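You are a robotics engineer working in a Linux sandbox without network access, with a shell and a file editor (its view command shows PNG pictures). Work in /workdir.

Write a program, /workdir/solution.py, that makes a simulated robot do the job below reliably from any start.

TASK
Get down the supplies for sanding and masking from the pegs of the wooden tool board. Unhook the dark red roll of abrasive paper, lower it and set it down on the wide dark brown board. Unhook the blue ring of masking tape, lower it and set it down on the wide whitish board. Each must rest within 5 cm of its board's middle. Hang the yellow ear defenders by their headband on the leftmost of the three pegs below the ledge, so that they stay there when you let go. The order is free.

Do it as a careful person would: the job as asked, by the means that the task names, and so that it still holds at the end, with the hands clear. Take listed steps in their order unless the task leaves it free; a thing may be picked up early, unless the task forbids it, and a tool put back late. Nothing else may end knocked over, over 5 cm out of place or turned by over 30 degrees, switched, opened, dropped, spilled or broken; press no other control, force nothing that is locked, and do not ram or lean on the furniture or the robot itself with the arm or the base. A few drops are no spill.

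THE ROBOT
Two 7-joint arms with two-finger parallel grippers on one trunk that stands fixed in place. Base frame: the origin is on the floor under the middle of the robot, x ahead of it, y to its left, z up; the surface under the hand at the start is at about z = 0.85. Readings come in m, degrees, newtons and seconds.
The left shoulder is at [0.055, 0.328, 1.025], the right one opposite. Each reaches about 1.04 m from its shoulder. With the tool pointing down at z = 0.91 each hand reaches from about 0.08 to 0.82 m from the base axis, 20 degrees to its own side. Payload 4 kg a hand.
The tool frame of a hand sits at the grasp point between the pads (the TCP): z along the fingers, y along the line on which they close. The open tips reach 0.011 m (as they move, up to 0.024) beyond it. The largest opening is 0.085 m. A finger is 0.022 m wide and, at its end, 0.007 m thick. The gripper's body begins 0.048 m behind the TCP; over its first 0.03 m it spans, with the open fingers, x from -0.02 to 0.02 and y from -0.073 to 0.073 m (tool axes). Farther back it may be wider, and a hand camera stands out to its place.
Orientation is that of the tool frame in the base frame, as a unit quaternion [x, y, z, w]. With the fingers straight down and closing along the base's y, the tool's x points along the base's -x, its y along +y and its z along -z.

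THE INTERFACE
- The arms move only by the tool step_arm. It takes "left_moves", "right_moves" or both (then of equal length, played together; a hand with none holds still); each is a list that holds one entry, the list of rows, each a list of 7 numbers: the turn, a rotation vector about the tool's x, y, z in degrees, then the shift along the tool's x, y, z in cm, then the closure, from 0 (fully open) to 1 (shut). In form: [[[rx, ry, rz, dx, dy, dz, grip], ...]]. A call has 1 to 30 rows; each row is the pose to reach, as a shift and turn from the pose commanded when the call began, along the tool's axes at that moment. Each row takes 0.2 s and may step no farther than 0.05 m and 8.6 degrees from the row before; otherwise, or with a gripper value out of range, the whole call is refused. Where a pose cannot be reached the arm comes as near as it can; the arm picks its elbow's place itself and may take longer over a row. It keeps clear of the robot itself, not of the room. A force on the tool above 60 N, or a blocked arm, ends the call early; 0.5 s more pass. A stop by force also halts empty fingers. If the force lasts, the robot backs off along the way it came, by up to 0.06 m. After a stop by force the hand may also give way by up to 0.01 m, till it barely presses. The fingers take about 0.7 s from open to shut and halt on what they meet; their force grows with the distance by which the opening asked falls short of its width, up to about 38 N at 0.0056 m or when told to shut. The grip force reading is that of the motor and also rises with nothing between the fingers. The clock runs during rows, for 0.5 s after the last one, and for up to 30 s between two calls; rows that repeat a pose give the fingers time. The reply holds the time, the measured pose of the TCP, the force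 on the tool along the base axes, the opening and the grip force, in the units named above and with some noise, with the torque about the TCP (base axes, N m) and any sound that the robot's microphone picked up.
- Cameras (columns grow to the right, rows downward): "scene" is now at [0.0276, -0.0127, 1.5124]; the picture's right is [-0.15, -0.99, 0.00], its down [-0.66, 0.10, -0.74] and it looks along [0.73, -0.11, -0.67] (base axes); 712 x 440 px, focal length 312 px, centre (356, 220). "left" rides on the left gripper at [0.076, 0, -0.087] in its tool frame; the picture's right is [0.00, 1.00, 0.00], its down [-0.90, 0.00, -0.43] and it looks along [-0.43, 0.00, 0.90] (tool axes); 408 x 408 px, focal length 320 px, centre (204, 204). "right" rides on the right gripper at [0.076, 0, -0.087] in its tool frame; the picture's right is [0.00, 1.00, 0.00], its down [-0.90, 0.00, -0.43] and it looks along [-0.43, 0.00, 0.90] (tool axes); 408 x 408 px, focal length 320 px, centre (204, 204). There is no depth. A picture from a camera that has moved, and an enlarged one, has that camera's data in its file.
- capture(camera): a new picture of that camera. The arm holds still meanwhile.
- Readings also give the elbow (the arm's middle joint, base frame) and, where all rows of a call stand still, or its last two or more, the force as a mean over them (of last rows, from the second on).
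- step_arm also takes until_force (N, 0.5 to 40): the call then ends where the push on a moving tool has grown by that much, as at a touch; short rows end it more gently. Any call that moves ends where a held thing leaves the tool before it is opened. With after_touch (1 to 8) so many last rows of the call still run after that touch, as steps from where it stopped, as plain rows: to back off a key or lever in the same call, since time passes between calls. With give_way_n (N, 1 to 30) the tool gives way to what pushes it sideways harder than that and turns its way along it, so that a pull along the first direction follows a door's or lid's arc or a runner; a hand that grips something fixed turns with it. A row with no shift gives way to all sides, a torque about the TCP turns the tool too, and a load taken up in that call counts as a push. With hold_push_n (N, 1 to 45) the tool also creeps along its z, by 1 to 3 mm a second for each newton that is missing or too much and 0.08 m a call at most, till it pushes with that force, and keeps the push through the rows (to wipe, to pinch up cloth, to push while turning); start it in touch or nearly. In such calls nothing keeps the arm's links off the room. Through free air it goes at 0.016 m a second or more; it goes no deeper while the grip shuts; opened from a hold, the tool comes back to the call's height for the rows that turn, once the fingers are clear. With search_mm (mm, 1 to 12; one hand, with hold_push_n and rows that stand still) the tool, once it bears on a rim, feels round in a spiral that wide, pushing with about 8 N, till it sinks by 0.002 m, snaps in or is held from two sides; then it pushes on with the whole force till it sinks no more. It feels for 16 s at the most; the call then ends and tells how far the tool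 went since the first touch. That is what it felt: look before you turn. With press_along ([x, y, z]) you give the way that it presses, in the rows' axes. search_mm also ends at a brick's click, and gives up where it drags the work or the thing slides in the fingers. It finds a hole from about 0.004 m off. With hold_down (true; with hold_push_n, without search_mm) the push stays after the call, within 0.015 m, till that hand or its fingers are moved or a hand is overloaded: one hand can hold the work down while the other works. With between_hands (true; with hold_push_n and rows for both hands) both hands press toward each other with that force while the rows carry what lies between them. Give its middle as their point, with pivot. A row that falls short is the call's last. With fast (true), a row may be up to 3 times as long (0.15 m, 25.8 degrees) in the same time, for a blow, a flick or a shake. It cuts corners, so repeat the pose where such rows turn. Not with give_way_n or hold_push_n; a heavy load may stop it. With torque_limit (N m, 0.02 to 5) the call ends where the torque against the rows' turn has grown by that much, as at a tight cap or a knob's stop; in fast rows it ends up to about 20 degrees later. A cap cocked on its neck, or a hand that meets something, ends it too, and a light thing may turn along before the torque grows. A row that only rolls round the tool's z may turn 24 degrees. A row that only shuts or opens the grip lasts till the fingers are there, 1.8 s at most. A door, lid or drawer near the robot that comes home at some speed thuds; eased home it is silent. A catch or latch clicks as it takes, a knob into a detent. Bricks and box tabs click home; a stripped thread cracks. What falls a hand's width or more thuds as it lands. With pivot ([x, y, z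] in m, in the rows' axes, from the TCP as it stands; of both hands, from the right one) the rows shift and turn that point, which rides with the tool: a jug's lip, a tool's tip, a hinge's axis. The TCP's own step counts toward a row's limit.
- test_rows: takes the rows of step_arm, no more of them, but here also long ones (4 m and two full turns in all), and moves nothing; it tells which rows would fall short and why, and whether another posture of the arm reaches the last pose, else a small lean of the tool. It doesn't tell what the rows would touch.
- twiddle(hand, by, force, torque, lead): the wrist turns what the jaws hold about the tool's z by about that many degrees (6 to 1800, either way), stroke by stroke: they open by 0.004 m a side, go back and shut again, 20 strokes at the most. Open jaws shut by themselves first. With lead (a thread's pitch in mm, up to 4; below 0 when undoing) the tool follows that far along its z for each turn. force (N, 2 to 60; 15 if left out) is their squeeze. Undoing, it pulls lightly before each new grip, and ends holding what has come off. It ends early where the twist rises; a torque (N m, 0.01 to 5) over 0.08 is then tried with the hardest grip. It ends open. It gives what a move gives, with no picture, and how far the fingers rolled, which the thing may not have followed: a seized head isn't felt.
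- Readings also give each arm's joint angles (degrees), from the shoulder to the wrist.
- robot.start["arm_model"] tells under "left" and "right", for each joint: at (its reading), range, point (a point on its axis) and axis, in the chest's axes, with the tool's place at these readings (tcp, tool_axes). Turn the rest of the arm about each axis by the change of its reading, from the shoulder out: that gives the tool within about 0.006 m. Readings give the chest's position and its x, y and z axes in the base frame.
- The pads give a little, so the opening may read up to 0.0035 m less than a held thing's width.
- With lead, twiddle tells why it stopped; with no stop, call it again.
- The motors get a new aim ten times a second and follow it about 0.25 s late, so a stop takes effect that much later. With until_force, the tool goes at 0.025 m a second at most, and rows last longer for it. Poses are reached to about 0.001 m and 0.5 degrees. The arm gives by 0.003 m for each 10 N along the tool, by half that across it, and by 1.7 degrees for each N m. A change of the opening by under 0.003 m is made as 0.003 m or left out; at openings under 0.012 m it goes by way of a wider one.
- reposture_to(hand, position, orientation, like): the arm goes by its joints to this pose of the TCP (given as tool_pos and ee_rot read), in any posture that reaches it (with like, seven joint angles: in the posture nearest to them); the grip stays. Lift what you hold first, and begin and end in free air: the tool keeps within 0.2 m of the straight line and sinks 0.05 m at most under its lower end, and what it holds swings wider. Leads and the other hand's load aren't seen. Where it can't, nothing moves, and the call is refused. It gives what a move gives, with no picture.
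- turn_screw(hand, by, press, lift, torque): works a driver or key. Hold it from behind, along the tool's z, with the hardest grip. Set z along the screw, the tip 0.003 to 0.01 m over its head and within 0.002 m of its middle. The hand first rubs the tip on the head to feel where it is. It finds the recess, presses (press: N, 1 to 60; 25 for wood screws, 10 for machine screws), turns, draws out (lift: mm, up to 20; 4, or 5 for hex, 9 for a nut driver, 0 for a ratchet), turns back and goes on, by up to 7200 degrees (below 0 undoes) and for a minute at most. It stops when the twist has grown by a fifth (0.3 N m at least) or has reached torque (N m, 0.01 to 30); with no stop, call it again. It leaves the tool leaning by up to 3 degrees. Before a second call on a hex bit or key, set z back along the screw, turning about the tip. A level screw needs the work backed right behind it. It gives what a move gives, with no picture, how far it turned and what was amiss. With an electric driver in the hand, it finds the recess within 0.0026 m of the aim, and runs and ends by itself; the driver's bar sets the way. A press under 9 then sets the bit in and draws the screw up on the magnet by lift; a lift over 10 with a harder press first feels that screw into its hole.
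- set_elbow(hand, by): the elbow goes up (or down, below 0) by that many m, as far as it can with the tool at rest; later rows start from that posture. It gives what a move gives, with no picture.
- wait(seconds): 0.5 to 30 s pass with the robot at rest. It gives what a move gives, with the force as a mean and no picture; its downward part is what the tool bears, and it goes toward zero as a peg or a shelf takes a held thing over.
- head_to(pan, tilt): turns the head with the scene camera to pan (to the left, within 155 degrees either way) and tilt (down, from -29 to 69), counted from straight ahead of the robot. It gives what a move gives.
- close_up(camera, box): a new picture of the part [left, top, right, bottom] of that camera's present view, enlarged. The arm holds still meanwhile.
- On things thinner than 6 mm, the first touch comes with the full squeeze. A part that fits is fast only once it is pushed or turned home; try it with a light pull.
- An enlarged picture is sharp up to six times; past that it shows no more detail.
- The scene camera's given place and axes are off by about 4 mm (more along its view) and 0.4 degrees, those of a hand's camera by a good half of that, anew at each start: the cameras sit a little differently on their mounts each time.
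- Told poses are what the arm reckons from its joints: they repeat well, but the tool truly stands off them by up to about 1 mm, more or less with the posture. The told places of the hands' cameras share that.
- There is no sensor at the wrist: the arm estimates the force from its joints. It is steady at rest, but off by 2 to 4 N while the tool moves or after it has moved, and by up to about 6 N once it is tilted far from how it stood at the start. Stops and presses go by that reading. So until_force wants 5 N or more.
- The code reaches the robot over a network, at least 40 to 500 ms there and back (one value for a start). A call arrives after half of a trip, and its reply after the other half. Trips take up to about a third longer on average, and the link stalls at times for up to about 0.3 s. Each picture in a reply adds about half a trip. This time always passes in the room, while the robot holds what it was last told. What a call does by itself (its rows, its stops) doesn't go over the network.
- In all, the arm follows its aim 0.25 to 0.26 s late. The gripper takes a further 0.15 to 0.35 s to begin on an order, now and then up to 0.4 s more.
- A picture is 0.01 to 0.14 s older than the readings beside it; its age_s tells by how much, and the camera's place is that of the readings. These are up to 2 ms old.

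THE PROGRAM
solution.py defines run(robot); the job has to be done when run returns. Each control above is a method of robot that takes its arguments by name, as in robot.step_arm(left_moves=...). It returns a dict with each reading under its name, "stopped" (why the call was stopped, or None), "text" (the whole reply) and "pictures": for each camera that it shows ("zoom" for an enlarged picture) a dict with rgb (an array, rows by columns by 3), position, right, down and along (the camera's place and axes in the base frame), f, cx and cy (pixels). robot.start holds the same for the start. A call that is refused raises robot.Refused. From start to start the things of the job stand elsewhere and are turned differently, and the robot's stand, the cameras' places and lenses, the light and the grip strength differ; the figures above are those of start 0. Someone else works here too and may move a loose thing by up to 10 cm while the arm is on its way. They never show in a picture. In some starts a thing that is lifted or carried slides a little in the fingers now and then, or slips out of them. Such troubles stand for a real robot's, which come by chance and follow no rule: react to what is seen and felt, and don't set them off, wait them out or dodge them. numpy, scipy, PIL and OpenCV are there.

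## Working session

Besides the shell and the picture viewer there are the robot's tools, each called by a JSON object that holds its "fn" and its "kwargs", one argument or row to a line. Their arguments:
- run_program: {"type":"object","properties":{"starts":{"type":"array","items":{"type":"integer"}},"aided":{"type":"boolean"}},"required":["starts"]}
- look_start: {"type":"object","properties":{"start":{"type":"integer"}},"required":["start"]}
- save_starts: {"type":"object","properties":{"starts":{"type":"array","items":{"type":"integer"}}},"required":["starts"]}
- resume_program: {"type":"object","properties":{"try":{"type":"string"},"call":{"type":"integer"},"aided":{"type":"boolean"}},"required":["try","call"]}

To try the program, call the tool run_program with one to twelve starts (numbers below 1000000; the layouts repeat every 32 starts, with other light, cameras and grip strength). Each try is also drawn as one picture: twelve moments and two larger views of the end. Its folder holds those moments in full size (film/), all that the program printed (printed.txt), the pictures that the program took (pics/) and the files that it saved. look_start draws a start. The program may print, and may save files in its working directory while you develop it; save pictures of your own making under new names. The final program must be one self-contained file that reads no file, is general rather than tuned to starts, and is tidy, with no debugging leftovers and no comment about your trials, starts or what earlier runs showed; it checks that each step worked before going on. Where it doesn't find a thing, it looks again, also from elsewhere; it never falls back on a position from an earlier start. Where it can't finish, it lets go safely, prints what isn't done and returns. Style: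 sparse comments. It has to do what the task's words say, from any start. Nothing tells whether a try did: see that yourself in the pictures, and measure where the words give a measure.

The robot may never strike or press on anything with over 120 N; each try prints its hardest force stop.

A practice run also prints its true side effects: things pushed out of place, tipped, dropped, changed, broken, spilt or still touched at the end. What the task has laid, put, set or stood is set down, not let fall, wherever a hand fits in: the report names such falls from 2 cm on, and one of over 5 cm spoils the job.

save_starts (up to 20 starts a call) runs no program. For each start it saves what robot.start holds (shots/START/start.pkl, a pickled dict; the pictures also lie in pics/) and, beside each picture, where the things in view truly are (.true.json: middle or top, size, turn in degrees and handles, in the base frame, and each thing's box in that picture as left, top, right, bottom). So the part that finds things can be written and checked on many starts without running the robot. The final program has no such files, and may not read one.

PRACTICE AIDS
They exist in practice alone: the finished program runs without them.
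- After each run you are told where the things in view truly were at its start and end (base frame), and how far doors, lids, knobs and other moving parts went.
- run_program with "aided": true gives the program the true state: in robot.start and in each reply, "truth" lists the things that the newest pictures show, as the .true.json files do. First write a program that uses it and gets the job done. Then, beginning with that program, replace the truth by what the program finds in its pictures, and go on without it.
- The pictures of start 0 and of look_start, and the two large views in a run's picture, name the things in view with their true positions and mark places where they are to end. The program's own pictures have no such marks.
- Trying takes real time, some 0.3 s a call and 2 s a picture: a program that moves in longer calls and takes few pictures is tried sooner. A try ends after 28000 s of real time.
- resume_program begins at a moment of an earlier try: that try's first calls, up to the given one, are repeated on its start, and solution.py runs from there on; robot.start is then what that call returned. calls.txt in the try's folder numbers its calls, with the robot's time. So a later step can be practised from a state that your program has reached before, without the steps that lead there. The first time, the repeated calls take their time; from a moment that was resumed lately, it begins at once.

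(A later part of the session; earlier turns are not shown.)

```bash
cd /workdir; ls; ls dev; cat dev/build.sh; ls runs/022_start99; cat runs/022_start99/log.txt | cut -c1-220 | head -120
```

```text
__pycache__
dev
pics
runs
shots
solution.py
start0
tmp
00_head.py
10_view.py
20_ring.py
30_ear.py
40_board.py
50_arm.py
60_body.py
70_job.py
aided.py
base.py
build.sh
dbg.py
exp1.py
exp2.py
exp3.py
exp4.py
exp5.py
exp6.py
kin.py
mont.py
show.sh
stats.sh
t_b1.py
t_b2.py
t_b3.py
t_b4.py
t_b5.py
t_b6.py
t_b7.py
t_b8.py
t_cal.py
t_carve.py
t_d1.py
t_d2.py
t_feat.py
t_feat2.py
t_find.py
t_plan.py
t_ring.py
util.py
util2.py
util3.py
#!/bin/bash
cd /workdir/dev
if [ "$1" = final ]; then cat 00_head.py 10_view.py 20_ring.py 30_ear.py 40_board.py 50_arm.py 60_body.py 70_job.py | grep -v '#D$' > ../solution.py
else cat 00_head.py dbg.py 10_view.py 20_ring.py 30_ear.py 40_board.py 50_arm.py 60_body.py 70_job.py $1 > ../solution.py; fi
cd ..; python3 -m py_compile solution.py && wc -l solution.py
calls.txt
film
film.png
log.txt
pics
printed.txt
solution.py
go left [0.27   0.4455 1.18  ] q [-11. -10.  13.  91.   2.  99.  25.] got [-13. -10.  12.  91.   2.  99.  25.] t 9.9 None
go right [ 0.27   -0.4455  1.18  ] q [-11. -10.  13.  91.   2.  99.  25.] got [-11. -11.  14.  91.   2.  99.  25.] t 19.4 None
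ring masking tape 0.97 [ 0.9156 -0.005   1.1973] [ 0.9653 -0.2239 -0.1342]
ring abrasive roll 0.89 [ 0.9147 -0.2551  1.2101] [ 0.98    0.1866 -0.0693]
bare [ 0.9147 -0.5052  1.2301] (array([ 0.9077, -0.5012,  1.2331]), 0.28286004)
peg [ 0.9147 -0.005   1.2303]
board whitish board (1.4033945117677962, array([ 0.378, -0.164,  0.87 ]), array([0.9659, 0.2588, 0.    ]))
ring masking tape 0.97 [ 0.916  -0.005   1.1972] [ 0.9653 -0.2237 -0.1346]
plan 1.56 left [-0.2215 -0.9747  0.0309] [ 0.9653 -0.2237 -0.1346]
go left [0.3145 0.2575 1.1271] q [ 8. -3.  3. 96. -9. 93. 25.] got [ 2. -3. -3. 96. -9. 93. 25.] t 25.0 None
go left [0.7665 0.0771 1.218 ] q [ 24.  24.  -0.  95. -29. -23.  24.] got [ 25.  24.   2.  94. -28. -22.  22.] t 31.7 None
follow masking tape [ 0.9225 -0.0008  1.1926] [ 0.9595 -0.241  -0.1459] 0.93 from [ 0.916  -0.005   1.1972] [ 0.9653 -0.2237 -0.1346]
grip left 0.03962693304105358 0.0391 0.1 [-1.2, -1.4, -0.4] None
play left 4 [0.8419 0.067  1.205 ] at [0.8419 0.0669 1.2055] F [-1.2, -3.0, 1.6] w 0.0391 t 35.5  
follow masking tape [ 0.922  -0.0008  1.1929] [ 0.9622 -0.2317 -0.1434] 0.95 from [ 0.9225 -0.0008  1.1926] [ 0.9595 -0.241  -0.1459]
play left 2 [0.8792 0.057  1.1994] at [0.8792 0.0558 1.1985] F [-1.2, -0.3, -0.1] w 0.0391 t 36.8  
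follow masking tape [ 0.9218 -0.0012  1.193 ] [ 0.9593 -0.2484 -0.1346] 0.97 from [ 0.922  -0.0008  1.1929] [ 0.9622 -0.2317 -0.1434]
play left 2 [0.8838 0.0563 1.1984] at [0.8839 0.0574 1.1989] F [0.0, -2.0, 0.6] w 0.0391 t 38.2  
play left 10 [0.9183 0.0474 1.1935] at [0.9181 0.0477 1.1937] F [-2.3, -0.8, 1.9] w 0.0391 t 41.0  
grip left 0 0.0194 26.5 [-0.9, 0.3, 4.1] None
play left 3 [0.918  0.0482 1.2034] at [0.9179 0.0467 1.2021] F [-2.8, -2.7, -1.3] w 0.0194 t 44.0  
play left 19 [0.843  0.0482 1.2104] at [0.8426 0.0483 1.2111] F [0.3, -0.9, -1.5] w 0.0182 t 48.4  
play left 4 [0.778  0.0482 1.2044] at [0.7781 0.0482 1.2034] F [0.6, -0.7, -0.1] w 0.0182 t 49.9  
play left 30 [ 0.4235 -0.1527  1.0286] at [ 0.4244 -0.1551  1.0299] F [0.4, -0.7, -1.1] w 0.0179 t 56.6  
sweep q [50. 43. -6. 45.  4. 91. 20.] got [54. 44.  5. 44. -4. 92. 24.]
follow masking tape [ 0.3777 -0.1662  1.0157] [-0.0197  0.0031 -0.9998] 0.98 from [ 0.3789 -0.1665  1.0139] [-0.0015 -0.0019 -1.    ]
board whitish board (1.0629436469637257, array([ 0.384, -0.158,  0.87 ]), array([0.9659, 0.2588, 0.    ]))
play left 4 [ 0.4305 -0.147   0.9676] at [ 0.4315 -0.1466  0.9681] F [-1.9, -0.5, -1.1] w 0.0163 t 58.9  
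follow masking tape [ 0.3848 -0.1576  0.9497] [-0.0012  0.0038 -1.    ] 0.99 from [ 0.385  -0.1577  0.9532] [-0.0033 -0.0019 -1.    ]
board whitish board (0.8046675787839643, array([ 0.382, -0.16 ,  0.87 ]), array([0.9659, 0.2588, 0.    ]))
play left 3 [ 0.4287 -0.1491  0.9259] at [ 0.4285 -0.1492  0.9253] F [-0.4, 0.2, -2.6] w 0.0163 t 61.1  
play left 10 [ 0.4287 -0.1491  0.8879] at [ 0.4287 -0.1497  0.9002] F [1.6, 1.7, -2.9] w 0.0163 t 63.8 stopped in row 10 (left hand): the force on the tool changed by as much as was asked; the commanded pose now l {'stop
grip left 0.0343 0.035 0.1 [0.5, 0.5, -2.4] None
play left 8 [ 0.4283 -0.1491  0.9602] at [ 0.4281 -0.1484  0.9607] F [-0.1, 0.5, -3.9] w 0.035 t 67.7  
play left 5 [ 0.382 -0.16   1.04 ] at [ 0.3822 -0.1591  1.04  ] F [-0.4, 0.9, -2.6] w 0.035 t 69.5  
grip left 0.085 0.0851 0.1 [-1.2, 0.1, -1.9] None
ring masking tape 0.93 [ 0.3831 -0.1604  0.8813] [ 0.0001 -0.0264  0.9997]
board whitish board (1.2068000438825066, array([ 0.384, -0.162,  0.87 ]), array([0.9511, 0.309 , 0.    ]))
go left [0.27   0.4455 1.18  ] q [ 36. -16.  44.  91.  11. 101.   9.] got [ 38. -18.  44.  92.  13. 102.   7.] t 75.8 None
board dark brown board (1.795576129640852, array([ 0.382, -0.368,  0.872]), array([0.9986, 0.0523, 0.    ]))
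ring abrasive roll 0.89 [ 0.9148 -0.255   1.2101] [ 0.9798  0.1865 -0.0717]
plan 0.49 right [ 0.186  -0.9825 -0.0136] [ 0.9798  0.1865 -0.0717]
go right [ 0.7484 -0.25    1.2223] q [  3.  18.  -0. 107.  14. -32. -12.] got [  2.  18.  -1. 107.  14. -31. -12.] t 85.5 None
follow abrasive roll [ 0.936  -0.2479  1.1979] [ 0.9501  0.1857 -0.2506] 0.65 from [ 0.9148 -0.255   1.2101] [ 0.9798  0.1865 -0.0717]
ring abrasive roll 0.64 [ 0.9379 -0.2525  1.1963] [ 0.7841  0.0995 -0.6126]
TROUBLE at t 85.5 abrasive roll onto the dark brown board it is out of reach
go right [ 0.27   -0.4455  1.18  ] q [-11. -10.  13.  91.   2.  99.  25.] got [-11. -10.  13.  91.   2.  99.  25.] t 96.1 None
board dark brown board (1.7979371547698977, array([ 0.382, -0.368,  0.872]), array([0.9986, 0.0523, 0.    ]))
ring abrasive roll 0.89 [ 0.9156 -0.2553  1.2097] [ 0.9791  0.1885 -0.0761]
plan 0.5 right [ 0.188  -0.9821 -0.0146] [ 0.9791  0.1885 -0.0761]
go right [ 0.7493 -0.2507  1.2227] q [  3.  18.  -0. 107.  15. -31. -13.] got [  2.  18.  -1. 107.  15. -32. -12.] t 105.8 None
follow abrasive roll [ 0.9302 -0.2505  1.2023] [ 0.9708  0.1287 -0.2025] 0.75 from [ 0.9156 -0.2553  1.2097] [ 0.9791  0.1885 -0.0761]
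ring abrasive roll 0.75 [ 0.9308 -0.2506  1.2021] [ 0.973   0.1165 -0.1994]
plan 0.73 right [ 0.1141 -0.9932 -0.0234] [ 0.973   0.1165 -0.1994]
play right 3 [ 0.7681 -0.2338  1.2354] at [ 0.7683 -0.234   1.2359] F [-3.0, 1.2, -0.7] w 0.0851 t 107.5  
follow abrasive roll [ 0.9294 -0.2502  1.2009] [ 0.9603  0.2063 -0.1877] 0.7 from [ 0.9308 -0.2506  1.2021] [ 0.973   0.1165 -0.1994]
ring abrasive roll 0.69 [ 0.9254 -0.2526  1.1964] [ 0.8379  0.2528 -0.4838]
plan 1.46 right [ 0.2189 -0.9675 -0.1264] [ 0.8379  0.2528 -0.4838]
play right 5 [ 0.781  -0.259   1.2798] at [ 0.7805 -0.2594  1.2802] F [-1.5, 2.4, 0.4] w 0.0851 t 109.7  
follow abrasive roll [ 0.9178 -0.2473  1.1809] [ 0.2683  0.1109 -0.9569] 0.44 from [ 0.9254 -0.2526  1.1964] [ 0.8379  0.2528 -0.4838]
TROUBLE at t 109.7 abrasive roll onto the dark brown board it is no longer where it was
go right [ 0.27   -0.4455  1.18  ] q [-11. -10.  13.  91.   2.  99.  25.] got [-12. -10.  12.  91.   2.  99.  25.] t 117.1 None
board dark brown board (1.7922587054116386, array([ 0.382, -0.368,  0.872]), array([0.9986, 0.0523, 0.    ]))
ring abrasive roll 0.89 [ 0.9142 -0.2549  1.2102] [ 0.9786  0.1919 -0.0743]
plan 0.5 right [ 0.1913 -0.9814 -0.0145] [ 0.9786  0.1919 -0.0743]
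go right [ 0.7479 -0.2509  1.2228] q [  3.  18.  -0. 107.  16. -32. -14.] got [  0.  18.  -3. 107.  16. -31. -13.] t 126.8 None
follow abrasive roll [ 0.9275 -0.2503  1.2026] [ 0.9659  0.1494 -0.2112] 0.76 from [ 0.9142 -0.2549  1.2102] [ 0.9786  0.1919 -0.0743]
ring abrasive roll 0.76 [ 0.9275 -0.2503  1.2026] [ 0.9652  0.1526 -0.2125]
plan 0.77 right [ 0.149  -0.9883 -0.0328] [ 0.9652  0.1526 -0.2125]
play right 3 [ 0.7648 -0.2396  1.2384] at [ 0.7644 -0.2408  1.2386] F [0.0, 2.2, -0.3] w 0.0851 t 128.6  
follow abrasive roll [ 0.9295 -0.2517  1.194 ] [ 0.8257  0.3467 -0.445 ] 0.67 from [ 0.9275 -0.2503  1.2026] [ 0.9652  0.1526 -0.2125]
ring abrasive roll 0.69 [ 0.9335 -0.2505  1.194 ] [ 0.9308  0.0998 -0.3515]
grip right 0.047050055679356356 0.0471 0.0 [0.2, 1.7, 0.1] None
play right 5 [ 0.8433 -0.224   1.2272] at [ 0.8437 -0.2229  1.2271] F [-2.8, 0.3, 0.6] w 0.0471 t 132.6  
follow abrasive roll [ 0.9389 -0.2494  1.1913] [ 0.8673  0.1362 -0.4787] 0.43 from [ 0.9335 -0.2505  1.194 ] [ 0.9308  0.0998 -0.3515]
TROUBLE at t 132.6 abrasive roll onto the dark brown board it is no longer where it was
play right 7 [ 0.7818 -0.2229  1.2271] at [ 0.7811 -0.2231  1.2272] F [1.2, 1.8, -0.5] w 0.0471 t 135.3  
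grip right 0.085 0.0851 0.1 [1.2, 1.7, -0.5] None
go right [ 0.27   -0.4455  1.18  ] q [-11. -10.  13.  91.   2.  99.  25.] got [-11. -10.  14.  91.   3.  99.  25.] t 145.4 None
board dark brown board (1.7978525161743166, array([ 0.382, -0.368,  0.872]), array([0.9986, 0.0523, 0.    ]))
ring abrasive roll 0.89 [ 0.9146 -0.255   1.21  ] [ 0.98    0.1828 -0.0789]
plan 0.5 right [ 0.1822 -0.9832 -0.0147] [ 0.98    0.1828 -0.0789]
go right [ 0.7483 -0.2494  1.2234] q [  4.  18.  -0. 107.  14. -31. -12.] got [  1.  18.  -3. 107.  13. -30. -10.] t 155.2 None
follow abrasive roll [ 0.9276 -0.2504  1.2033] [ 0.9636  0.1567 -0.2167] 0.73 from [ 0.9146 -0.255   1.21  ] [ 0.98    0.1828 -0.0789]
ring abrasive roll 0.74 [ 0.9295 -0.2507  1.2014] [ 0.9647  0.1438 -0.2205]
plan 0.8 right [ 0.1402 -0.9896 -0.032 ] [ 0.9647  0.1438 -0.2205]
play right 3 [ 0.7672 -0.2385  1.2385] at [ 0.7668 -0.2384  1.2387] F [-0.3, 0.9, 0.0] w 0.0851 t 157.1  
follow abrasive roll [ 0.9523 -0.2533  1.1861] [ 0.8491  0.3023 -0.4332] 0.58 from [ 0.9295 -0.2507  1.2014] [ 0.9647  0.1438 -0.2205]
ring abrasive roll 0.63 [ 0.9376 -0.2499  1.1914] [ 0.9263  0.0942 -0.3648]
grip right 0.047050055679356356 0.0471 0.0 [-0.3, 1.3, -0.9] None
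play right 5 [ 0.848  -0.2229  1.2258] at [ 0.8484 -0.2226  1.2258] F [-2.1, 1.8, -1.6] w 0.0471 t 161.2  
follow abrasive roll [ 0.9521 -0.2509  1.1892] [ 0.9266 -0.086  -0.3661] 0.29 from [ 0.9376 -0.2499  1.1914] [ 0.9263  0.0942 -0.3648]
TROUBLE at t 161.2 abrasive roll onto the dark brown board it is no longer where it was
play right 7 [ 0.7818 -0.2226  1.2258] at [ 0.7819 -0.2224  1.226 ] F [0.2, 2.1, -1.4] w 0.0471 t 163.8  
grip right 0.085 0.0851 0.1 [0.7, 2.9, -1.4] None
go right [ 0.27   -0.4455  1.18  ] q [-11. -10.  13.  91.   2.  99.  25.] got [ -9. -11.  15.  91.   3.  99.  24.] t 173.9 None
board dark brown board (1.7939722537994387, array([ 0.386, -0.368,  0.872]), array([0.9986, 0.0523, 0.    ]))
ring abrasive roll 0.89 [ 0.9158 -0.2553  1.2096] [ 0.9793  0.187  -0.0778]
plan 0.5 right [ 0.1864 -0.9824 -0.0148] [ 0.9793  0.187  -0.0778]
go right [ 0.7495 -0.2504  1.2229] q [  3.  18.   0. 107.  15. -31. -13.] got [  2.  18.  -1. 107.  15. -31. -13.] t 184.2 None
follow abrasive roll [ 0.9318 -0.2493  1.2003] [ 0.9593  0.1634 -0.2304] 0.72 from [ 0.9158 -0.2553  1.2096] [ 0.9793  0.187  -0.0778]
ring abrasive roll 0.72 [ 0.9315 -0.2493  1.2005] [ 0.9582  0.1671 -0.2323]
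plan 0.81 right [ 0.1624 -0.9859 -0.0394] [ 0.9582  0.1671 -0.2323]
play right 3 [ 0.7694 -0.2411  1.2397] at [ 0.7696 -0.2419  1.2393] F [-2.6, 1.8, 1.2] w 0.0851 t 185.9  
follow abrasive roll [ 0.9264 -0.2527  1.1956] [ 0.7925  0.3266 -0.515 ] 0.63 from [ 0.9315 -0.2493  1.2005] [ 0.9582  0.1671 -0.2323]
ring abrasive roll 0.64 [ 0.9302 -0.2524  1.194 ] [ 0.7997  0.3426 -0.4931]
plan 2.48 right [ 0.2916 -0.9395 -0.1798] [ 0.7997  0.3426 -0.4931]
play right 6 [ 0.7894 -0.2745  1.2809] at [ 0.7889 -0.2739  1.282 ] F [-0.7, 1.4, -0.2] w 0.0851 t 188.4  
follow abrasive roll [ 0.932  -0.2451  1.1858] [ 0.5177  0.6349 -0.5735] 0.41 from [ 0.9302 -0.2524  1.194 ] [ 0.7997  0.3426 -0.4931]
TROUBLE at t 188.4 abrasive roll onto the dark brown board it is no longer where it was
go right [ 0.27   -0.4455  1.18  ] q [-29. -10.  -0.  91.  -0.  99.  29.] got [-28. -10.   1.  91.   0.  99.  29.] t 195.7 None
board dark brown board (1.793416568211147, array([ 0.382, -0.368,  0.872]), array([0.9986, 0.0523, 0.    ]))
ring abrasive roll 0.89 [ 0.9147 -0.2551  1.2101] [ 0.9801  0.1859 -0.0699]
plan 0.48 right [ 0.1855 -0.9826 -0.0132] [ 0.9801  0.1859 -0.0699]
go right [ 0.7483 -0.25    1.2219] q [  3.  18.   0. 107.  14. -32. -12.] got [  1.  18.  -2. 107.  14. -32. -12.] t 205.5 None
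follow abrasive roll [ 0.9298 -0.2503  1.2016] [ 0.9603  0.1651 -0.2249] 0.75 from [ 0.9147 -0.2551  1.2101] [ 0.9801  0.1859 -0.0699]
ring abrasive roll 0.75 [ 0.9303 -0.2501  1.2014] [ 0.9634  0.1564 -0.2179]
plan 0.77 right [ 0.1525 -0.9877 -0.0345] [ 0.9634  0.1564 -0.2179]
play right 3 [ 0.7678 -0.2401  1.2381] at [ 0.7672 -0.2399  1.2383] F [-2.1, 1.2, -0.6] w 0.0851 t 207.2  
follow abrasive roll [ 0.9296 -0.252   1.1939] [ 0.8037  0.3847 -0.454 ] 0.66 from [ 0.9303 -0.2501  1.2014] [ 0.9634  0.1564 -0.2179]
```

```bash
cd /workdir; wc -l dev/*.py; cat dev/00_head.py dev/10_view.py dev/20_ring.py
```

```text
    80 dev/00_head.py
   115 dev/10_view.py
   152 dev/20_ring.py
   211 dev/30_ear.py
    80 dev/40_board.py
    78 dev/50_arm.py
   230 dev/60_body.py
   461 dev/70_job.py
   102 dev/aided.py
    34 dev/base.py
     6 dev/dbg.py
    38 dev/exp1.py
    12 dev/exp2.py
    15 dev/exp3.py
    29 dev/exp4.py
     8 dev/exp5.py
    22 dev/exp6.py
    62 dev/kin.py
    15 dev/mont.py
    12 dev/t_b1.py
    27 dev/t_b2.py
    12 dev/t_b3.py
    16 dev/t_b4.py
    20 dev/t_b5.py
    25 dev/t_b6.py
    16 dev/t_b7.py
    14 dev/t_b8.py
    30 dev/t_cal.py
    25 dev/t_carve.py
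    18 dev/t_d1.py
    39 dev/t_d2.py
    25 dev/t_feat.py
    24 dev/t_feat2.py
    35 dev/t_find.py
    50 dev/t_plan.py
    13 dev/t_ring.py
    14 dev/util.py
    16 dev/util2.py
    26 dev/util3.py
  2207 total
"""Take the tape and the abrasive roll off their pegs, lay them on their boards, hang up the ear defenders."""
from collections import Counter, namedtuple
from functools import cached_property, partial
from itertools import product

import cv2
import numpy as np
from scipy.optimize import least_squares, minimize
from scipy.spatial.transform import Rotation as Rot

X, Y, Z = np.eye(3)
BENCH = 0.85
HANDS = ('left', 'right')

Ring = namedtuple('Ring', 'name colour outer inner face width board')
Board = namedtuple('Board', 'name pale height')
Plan = namedtuple('Plan', 'hand pose grasp gap')
Cargo = namedtuple('Cargo', 'name balls resting refit')
TAPE = Ring('masking tape', 'blue', 0.056, 0.038, 0.041, 0.025, Board('whitish board', True, 0.020))
ROLL = Ring('abrasive roll', 'red', 0.0495, 0.025, 0.025, 0.036, Board('dark brown board', False, 0.022))
BOARD_SIZE = np.array([0.24, 0.11])
PEG_RADIUS = 0.005
PEG_LENGTH = 0.077
LEDGE_EDGE = np.array([-0.03, 0, 0.11])  # its lower front edge, from a peg's tip


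class Trouble(Exception):
    """A step did not work out."""


def unit(v):
    v = np.asarray(v, float)
    return v / np.linalg.norm(v)


def frame(z, y):
    """Rotation matrix with the given z axis and a y axis as near to y as can be."""
    z = unit(z)
    y = unit(y - z * (z @ y))
    return np.column_stack([np.cross(y, z), y, z])


def turn(axis, degrees):
    return Rot.from_rotvec(unit(axis) * np.radians(degrees)).as_matrix()


def angle(a, b):
    return np.degrees(np.arccos(np.clip(unit(a) @ unit(b), -1, 1)))


def placed(pose, local):
    """A pose (origin, axes) that is given in the frame of another."""
    return pose[0] + pose[1] @ local[0], pose[1] @ local[1]


def inverse(pose):
    return -pose[0] @ pose[1], pose[1].T


def apart(a, b):
    """Difference of two poses in metres, with a turn counted at 5 cm from the origin."""
    return np.linalg.norm(a[0] - b[0]) + 0.05 * Rot.from_matrix(a[1].T @ b[1]).magnitude()


def circle(centre, axis, radius, n=48):
    R = frame(axis, np.eye(3)[np.argmin(np.abs(axis))])
    t = np.linspace(0, 2 * np.pi, n, endpoint=False)
    return centre + radius * (np.outer(np.cos(t), R[:, 0]) + np.outer(np.sin(t), R[:, 1]))


def climb(score, steps, rounds=1):
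    """The offset from zero, searched in units of the given steps, with the highest score."""
    steps, x = np.asarray(steps, float), np.zeros(len(steps))
    for size in 0.5 ** np.arange(rounds):
        simplex = x + size * np.vstack([np.zeros(len(x)), np.eye(len(x))])
        x = minimize(lambda v: -score(v * steps), x, method='Nelder-Mead',
                     options={'initial_simplex': simplex, 'xatol': 0.03, 'fatol': 1e9, 'maxfev': 70 * len(x)}).x
    return x * steps


# ---------------------------------------------------------------- pictures

class View:
    """One picture with its camera, and the colour measures drawn from it."""

    def __init__(self, picture):
        self.origin = np.array(picture['position'], float)
        self.axes = np.array([picture[k] for k in ('right', 'down', 'along')], float)
        self.f = picture['f']
        self.centre = np.array([picture['cx'], picture['cy']]) - 0.5
        self.rgb = np.asarray(picture['rgb'])
        self.shape = self.rgb.shape[:2]
        r, g, b = np.log(cv2.GaussianBlur(self.rgb.astype(np.float32), (0, 0), 0.8) + 4).transpose(2, 0, 1)
        self.light, self.warmth, self.purple = g, r - b, r + b - 2 * g
        self.hidden = np.zeros(self.shape, np.uint8)

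    def off_wood(self, image):
        """A colour measure, counted from its usual value on the wood in this picture."""
        wood = (self.hidden == 0) & (self.warmth > 0.15) & (np.abs(self.purple) < 0.2) & (self.light > 4)
        return image - np.median(image[wood] if wood.sum() > 500 else image)

    @cached_property
    def tint(self):
        """Near 0 on wood, lit or shaded; well below 0 on black and on steel."""
        return self.off_wood(self.warmth + 0.28 * self.light)

    @cached_property
    def yellow(self):
        level = np.minimum((-0.22 - self.purple) / 0.08, (self.warmth + 0.28 * self.light - 1.85) / 0.1)
        level = np.minimum(level, (self.light - 3.9) / 0.2)
        return (np.clip(level, -1, 1) * (1 - self.hidden)).astype(np.float32)

    @cached_property
    def black(self):
        level = np.minimum((-0.19 - self.tint) / 0.1, (5.1 - self.light) / 0.2)
        return (np.clip(level, -1, 1) * (1 - self.hidden)).astype(np.float32)

    @cached_property
    def glare(self):
        """Where a colour channel is at the end of its range."""
        rgb = cv2.GaussianBlur(self.rgb.astype(np.float32), (0, 0), 1.2)
        return (rgb > 0.96 * np.maximum(np.percentile(rgb, 99.5, axis=(0, 1)), 225)).any(-1)

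    @cached_property
    def clutter(self):
        odd = (np.abs(self.tint) > 0.1) | (np.abs(self.off_wood(self.purple)) > 0.07)
        return (odd & ~self.glare | (self.off_wood(self.light) < -0.6)).astype(np.float32)

    def depth(self, points):
        return (points - self.origin) @ self.axes[2]

    def project(self, points):
        c = (points - self.origin) @ self.axes.T
        return c[..., :2] / np.maximum(c[..., 2:], 0.005) * self.f + self.centre

    def ray(self, pixel):
        return unit(np.append((np.asarray(pixel) - self.centre) / self.f, 1) @ self.axes)

    def at_height(self, pixel, z):
        ray = self.ray(pixel)
        return self.origin + ray * (z - self.origin[2]) / min(ray[2], -1e-3)

    def outline(self, points):
        return cv2.convexHull(np.clip(self.project(points), -2e4, 2e4).astype(np.float32))[:, 0]

    def paint(self, mask, points, value=1):
        cv2.fillConvexPoly(mask, np.round(self.outline(points) * 8).astype(np.int32), value, shift=3)
        return mask

    def sample(self, image, points):
        """Values of an image at these places, and whether each place is in plain sight."""
        uv = self.project(points).astype(np.float32)
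        flat = uv.reshape(-1, 1, 2) if uv.ndim == 2 else uv
        values = cv2.remap(image, flat, None, cv2.INTER_LINEAR, borderMode=cv2.BORDER_REPLICATE)
        hidden = cv2.remap(self.hidden, flat, None, cv2.INTER_NEAREST, borderValue=1)
        seen = (hidden.reshape(uv.shape[:-1]) == 0) & (self.depth(points) > 0.02)
        return values.reshape(uv.shape[:-1] + image.shape[2:]), seen

    def mask(self, colour):
        if colour == 'blue':
            m = (self.warmth < -0.35) & (self.light > 2.6)
        elif colour == 'red':
            m = (self.purple > 0.19) & (self.warmth > 0.5) & (self.warmth < 1.5) & (self.light > 2.6)
        else:
            m = self.yellow > 0
        m = cv2.medianBlur(m.astype(np.uint8), 3)
        return cv2.morphologyEx(m, cv2.MORPH_CLOSE, np.ones((3, 3))) & (1 - self.hidden)


def inside_by(polygon, pixels):
    """How far each pixel lies inside a convex polygon (below 0: outside)."""
    edge = np.roll(polygon, -1, 0) - polygon
    normal = edge[:, ::-1] * [-1, 1] / (np.linalg.norm(edge, axis=1, keepdims=True) + 1e-9)
    normal *= np.sign(((polygon.mean(0) - polygon) * normal).sum(1, keepdims=True))
    return (pixels @ normal.T - (polygon * normal).sum(1)).min(1)


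def finger_blocks(opening):
    """Convex blocks, in the tool frame, that cover the fingers and their links."""
    tip, g = finger_tip(opening), opening / 2

    def slab(x, y0, y1, *zs):
        return np.array(list(product((-x, x), (y0, y1), zs)))

    blocks = [slab(0.0125, g - 0.002, g + 0.009, tip + 0.001, tip - 0.04),
              np.vstack([slab(0.01, g, g + 0.014, tip - 0.006), slab(0.016, g - 0.002, g + 0.022, tip - 0.046)]),
              np.vstack([slab(0.021, g - 0.004, g + 0.016, tip - 0.04), slab(0.021, 0.003, 0.03, -0.07)]),
              np.vstack([slab(0.016, g, g + 0.04, tip - 0.04), slab(0.016, 0.01, 0.073, -0.07)])]
    return blocks + [b * [1, -1, 1] for b in blocks]


def finger_tip(opening):
    return 0.024 - 0.013 * (max(opening, 0) / 0.085) ** 2.5


# ---------------------------------------------------------------- rings

def ring_rims(ring, centre, axis, eye):
    """Points on the two outer rims, and on the coloured face's inner rim that is turned to the eye."""
    half = axis * ring.width / 2 * np.sign(axis @ (eye - centre) or 1)
    rim = circle(centre, axis, ring.outer)
    return np.vstack([rim + half, rim - half]), circle(centre + half, axis, ring.face)


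def ring_mask(ring, centre, axis, view):
    body, hole = ring_rims(ring, centre, axis, view.origin)
    return view.paint(view.paint(np.zeros(view.shape, np.uint8), body), hole, 0)


def ring_match(ring, centre, axis, view, blob):
    """Overlap of a coloured blob with the part of the ring that should show."""
    model = ring_mask(ring, centre, axis, view) & (1 - view.hidden)
    return (model & blob).sum() / max((model | blob).sum(), 1)


def blob_edge(view, blob):
    rim = cv2.morphologyEx(blob, cv2.MORPH_GRADIENT, cv2.getStructuringElement(cv2.MORPH_CROSS, (3, 3)))
    rim[cv2.dilate(view.hidden, np.ones((5, 5))) > 0] = 0
    pixels = np.argwhere(rim)[:, ::-1].astype(float)
    return pixels[np.linspace(0, len(pixels) - 1, min(len(pixels), 300)).astype(int)]


def fit_ring(ring, centre, axis, edges, stiffness=1.0):
    """Pose of the ring whose outline runs along the edge pixels of (view, pixels) pairs."""
    basis = frame(axis, np.eye(3)[np.argmin(np.abs(axis))])

    def pose(x):
        return centre + x[:3] * 0.01, unit(basis @ [x[3] * 0.2, x[4] * 0.2, 1])

    def misfit(x):
        out = [x * 0.3 * stiffness]
        for view, pixels in edges:
            body, hole = ring_rims(ring, *pose(x), view.origin)
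            out.append(np.minimum(inside_by(view.outline(body), pixels), -inside_by(view.outline(hole), pixels)))
        return np.concatenate(out)

    x = np.ones(5) * 1e-3
    for loss, scale in (('soft_l1', 4), ('cauchy', 1)):
        x = least_squares(lambda d: misfit(x + d - 1), np.ones(5), loss=loss, f_scale=scale,
                          diff_step=3e-3, max_nfev=25, xtol=1e-3).x + x - 1
    return pose(x)


def ring_candidates(ring, view, near=None, within=0.2):
    """(match, centre, axis) for each blob that may be the ring, the best first."""
    count, labels, stats, _ = cv2.connectedComponentsWithStats(view.mask(ring.colour))
    axes = [X, Z, Y, unit(X + Y), unit(X - Y), unit(X + Z), unit(X - Z), unit(Y + Z), unit(Y - Z)]
    found = []
    for i in 1 + np.argsort(-stats[1:count, cv2.CC_STAT_AREA])[:6]:
        blob = (labels == i).astype(np.uint8)
        pixels = blob_edge(view, blob)
        if len(pixels) < 60:
            continue
        middle, radius = cv2.minEnclosingCircle(pixels.astype(np.float32))
        ray = view.ray(middle)
        centre = view.origin + ray * 1.05 * ring.outer * view.f / radius / (ray @ view.axes[2]) ** 1.5
        if near is not None and np.linalg.norm(np.cross(near - view.origin, ray)) > within:
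            continue
        best = (0,)
        guesses = sorted(((ring_match(ring, centre, a, view, blob), k) for k, a in enumerate(axes)), reverse=True)
        for first, k in guesses[:3]:
            if first < 0.35 or best[0] > 0.88:
                break
            c, a = fit_ring(ring, centre, axes[k], [(view, pixels)])
            if c[2] > BENCH - 0.04 and (near is None or np.linalg.norm(c - near) < within):
                best = max(best, (ring_match(ring, c, a, view, blob), c, a), key=lambda fit: fit[0])
        if best[0] > 0.45:
            found.append(best)
    return sorted(found, key=lambda fit: -fit[0])


def find_ring(ring, view, near=None, like=None):
    """The ring's pose at the tool board or on the bench, and its match; or None."""
    for match, centre, axis in ring_candidates(ring, view, near):
        at_wall = centre[0] > 0.75 and centre[2] < BENCH + 0.45
        if match > 0.62 and (at_wall or centre[2] < BENCH + 0.11):
            log('ring', ring.name, round(match, 2), centre, axis)  #D
            return settled(ring, ring_pose(centre, axis, like)), match
    return None


def follow_ring(ring, view, pose, stiffness=1.0):
    """The ring's pose, where it shows close to the given one; else None."""
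    centre, axis = pose[0], pose[1][:, 2]
    _, labels = cv2.connectedComponents(view.mask(ring.colour))
    touched = np.unique(labels[ring_mask(ring, centre, axis, view) > 0])
    blob = np.isin(labels, touched[touched > 0]).astype(np.uint8)
    pixels = blob_edge(view, blob)
    if len(pixels) < 60:
        return None
    centre, axis = fit_ring(ring, centre, axis, [(view, pixels)], stiffness)
    log('follow', ring.name, centre, axis, round(ring_match(ring, centre, axis, view, blob), 2), 'from', pose[0], pose[1][:, 2])  #D
    return (centre, frame(axis, pose[1][:, 1])) if ring_match(ring, centre, axis, view, blob) > 0.72 else None


def ring_pose(centre, axis, like=None):
    """A ring's own frame: z along its axis, away from the hand; y toward the wall that is pinched."""
    if like is None:
        like = frame(unit(X - 2 * Z), Y if abs(axis[1]) < 0.8 else X)
    return centre, frame(axis * np.sign(axis @ like[:, 2]), like[:, 1])


def settled(ring, pose):
    """A ring that seems to lie nearly flat does lie flat."""
    (x, y, z), axes = pose
    if angle(axes[:, 2], -Z) > 15:
        return pose
    return np.array([x, y, max(z, BENCH + ring.width / 2)]), frame(-Z, axes[:, 1])


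def track_ring(ring, views, pose):
    seen = follow_ring(ring, views[-1], pose)
    if seen is None or apart(seen, pose) > 0.02:
        found = find_ring(ring, views[-1], *pose)
        seen = found[0] if found else seen
    return seen and settled(ring, seen)


def fit_held_ring(ring, view, tool, held):
    """The ring's pose in the tool frame after it has slid or turned between the pads."""
    pose = placed(tool, held)
    seen = follow_ring(ring, view, pose, 2.0)
    if seen is None:
        fits = [fit for fit in ring_candidates(ring, view, pose[0], 0.08) if fit[0] > 0.72]
        seen = ring_pose(*fits[0][1:], pose[1]) if fits else pose
    return placed(inverse(tool), seen)


def ring_grasp(ring, lean, roll):
    """Tool pose in the ring's frame for a pinch on its wall, and the width that the fingers meet."""
    sin, cos = abs(np.sin(np.radians(lean))), np.cos(np.radians(lean))
    sunk = min(ring.width - 0.005, 0.028) - 0.013 * sin
    inner = np.sqrt(ring.inner ** 2 - ((0.011 + sunk / 2 * sin) / cos) ** 2)
    axes = turn(Y, lean) @ turn(Z, roll)
    wall = np.array([0, ring.outer + inner, sunk - ring.width]) / 2
    return (wall + axes[:, 2] * (sunk / 2 / cos - 0.023), axes), ring.outer - inner


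def ring_flat(ring, top, way):
    return top + Z * ring.width / 2, frame(-Z, way)


def ring_on(ring, pose, place, tolerance):
    d = pose[0] - ring_flat(ring, *place)[0]
    return np.hypot(*d[:2]) < tolerance and abs(d[2]) < 0.025 and angle(pose[1][:, 2], -Z) < 20
```

```bash
cd /workdir; ls runs/022_start99/pics | head -60; cat dev/t_d2.py; cat dev/t_b5.py; cat dev/util3.py; cat dev/mont.py
```

```text
000_left.json
000_left.png
000_right.json
000_right.png
000_scene.json
000_scene.png
005_scene.json
005_scene.png
006_zoom.json
006_zoom.png
007_zoom.json
007_zoom.png
008_zoom.json
008_zoom.png
009_zoom.json
009_zoom.png
014_left.json
014_left.png
017_left.json
017_left.png
020_left.json
020_left.png
031_left.json
031_left.png
033_left.json
033_left.png
042_left.json
042_left.png
045_scene.json
045_scene.png
046_zoom.json
046_zoom.png
049_right.json
049_right.png
053_scene.json
053_scene.png
054_zoom.json
054_zoom.png
057_right.json
057_right.png
059_right.json
059_right.png
061_right.json
061_right.png
065_scene.json
065_scene.png
066_zoom.json
066_zoom.png
069_right.json
069_right.png
071_right.json
071_right.png
074_right.json
074_right.png
081_scene.json
081_scene.png
082_zoom.json
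082_zoom.png
085_right.json
085_right.png
exec(open('/workdir/dev/util3.py').read())
import re, time, subprocess
CAM=np.array([[0,1,0],[-0.903,0,-0.430],[-0.430,0,0.903]])
def hand_view(f,width):
    v=View(load(f)); R=(np.linalg.inv(CAM)@v.axes).T; p=v.origin-R@[0.076,0,-0.087]
    for block in finger_blocks(width):
        part=p+block@R.T; part=part[v.depth(part)>0.005]
        if len(part)>3: v.paint(v.hidden,part)
    return v,p
def nums(s): return [float(x) for x in re.findall(r'-?\d+\.\d*',s)]
def sequences(run):
    L=subprocess.run(['dev/show.sh',run,'200'],capture_output=True,text=True).stdout.splitlines()
    pics=[f for f in sorted(glob.glob(run+'/pics/*.png')) if ('left' in f or 'right' in f)]
    P=[]
    for f in pics:
        d=json.load(open(f[:-4]+'.json')); R=(np.linalg.inv(CAM)@np.array([d[k] for k in('right','down','along')])).T
        P.append(np.array(d['position'])-R@[0.076,0,-0.087])
    seqs=[];k=0;w=0.085;at=None
    for l in L:
        if l.startswith('tip'): seqs.append([]); w=0.085
        if l.startswith('grip') and ' 0.03 ' in l: w=0.03
        if l.startswith('go'): at=nums(l)[:3]
        if l.startswith('play'): at=nums(l)[3:6]
        if l.startswith('track') and seqs:
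            for j in range(k,len(pics)):
                if np.linalg.norm(P[j]-at)<0.004: k=j+1; n=nums(l); seqs[-1].append((pics[j],w,np.array(n[:3]),np.array(n[3:6]),np.array(n[6:9]))); break
    return [s for s in seqs if s]
OUT=[]
def log(*a): OUT.append(a)
if __name__=='__main__':
  for run in sys.argv[1:]:
    for seq in sequences(run):
        print(run,len(seq)); views=[]; pose=seq[0][2],frame(seq[0][4],seq[0][3])
        for f,w,o,y,z in seq[:6]:
            views=views[-3:]+[hand_view(f,w)[0]]; OUT.clear(); t=time.time()
            pose=track_defenders(views,pose) or pose
            for a in OUT:
                if a[0]=='refit': print('   ',os.path.basename(f)[:3],a[1],a[2],a[3],np.round([p[2] for p in a[4]],3),end='')
            print(' ->',pose[0],np.round(pose[1][:,2],2),'old',o,round(time.time()-t,1))
exec(open('/workdir/dev/t_d2.py').read().split("if __name__")[0])
def truth(s):
    return {t['name']:t for t in json.load(open(f'/workdir/shots/{s%32}/pics/000_scene.true.json'))['things']}
def dataset(pattern='runs/0[1-9][0-9]_start*'):
    for run in sorted(glob.glob(pattern)):
        if int(run[5:8])<15: continue
        s=int(run.split('start')[1]); T=truth(s)
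        for f in sorted(glob.glob(run+'/pics/*_[lr]*t.png')):
            if f.split('/')[-1].startswith('000'): continue
            d=json.load(open(f[:-4]+'.json')); R=(np.linalg.inv(CAM)@np.array([d[k] for k in('right','down','along')])).T
            p=np.array(d['position'])-R@[0.076,0,-0.087]
            for r,k in ((TAPE,'ash board'),(ROLL,'walnut board')):
                if k not in T: continue
                c=np.array([*T[k]['centre'][:2],BENCH+r.board.height]); L=turn(Z,T[k]['yaw'])@X
                if R[2,2]<-.85 and np.linalg.norm((p-c)[:2])<.075 and .95<p[2]<1.06:
                    opened=abs(np.linalg.norm(p-c)-.17)<.006 and np.linalg.norm(np.cross(p-c,R[:,2]))<.02
                    yield f,r,c,L,(.085 if opened else .02 if r is TAPE else .027)
def tracking_views():
    for d in dataset():
        if d[4]==.085 or View(load(d[0])).mask(d[1].colour)[255:300,195:213].mean()>.5 and View(load(d[0])).mask(d[1].colour)[:,:40].sum()>1500: yield d
for f in ('00_head','dbg','10_view','20_ring','30_ear','40_board','50_arm','60_body','util2'): exec(open(f'/workdir/dev/{f}.py').read())
import os
def log(*a):
    global LB; LB=a
SHOTS=sorted(int(s) for s in os.listdir('/workdir/shots'))
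def shot(s):
    st=pickle.load(open(f'/workdir/shots/{s}/start.pkl','rb'))
    class R:
        start=st
        @staticmethod
        def capture(camera): return {'pictures':st['pictures']}
    b=Body(R); v=b.look('scene')
    T={t['name']:t for t in json.load(open(f'/workdir/shots/{s}/pics/000_scene.true.json'))['things']}
    return v,T,b
def parked_view(f,s):
    _,T,b=shot(s); b.now=dict(b.now)
    for h in HANDS: b.now[h+'_joint angles']=[-20,-10,7,91,1,99,27]
    class R:
        @staticmethod
        def capture(camera): return {'pictures':{'scene':load(f)}}
    b.robot=R
    return b.look('scene'),T,b
def run_scenes():
    for f in sorted(glob.glob('/workdir/runs/00[78]_start*/pics/*_scene.png')):
        s=int(f.split('start')[1].split('/')[0]); n=int(os.path.basename(f)[:3])
        if 0<n<150 and not (s in (0,4) and n>100): yield (f[14:].replace('/pics',''),*parked_view(f,s)[:2])
import sys
from PIL import Image, ImageDraw
def mont(files,out,cols=3,h=408):
    ims=[Image.open(f).convert('RGB') for f in files]
    ims=[i.resize((round(i.width*h/i.height),h)) for i in ims]
    rows=[ims[i:i+cols] for i in range(0,len(ims),cols)]
    W=max(sum(i.width for i in r) for r in rows)
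    M=Image.new('RGB',(W,h*len(rows))); D=ImageDraw.Draw(M); k=0
    for j,r in enumerate(rows):
        x=0
        for i in r:
            M.paste(i,(x,j*h)); D.text((x+3,j*h+3),'/'.join(files[k].split('/')[-3::2]),fill=(0,255,0)); x+=i.width; k+=1
    M.save(out)
if __name__=='__main__':
    mont(sys.argv[4:],sys.argv[1],int(sys.argv[2]),int(sys.argv[3]))
```

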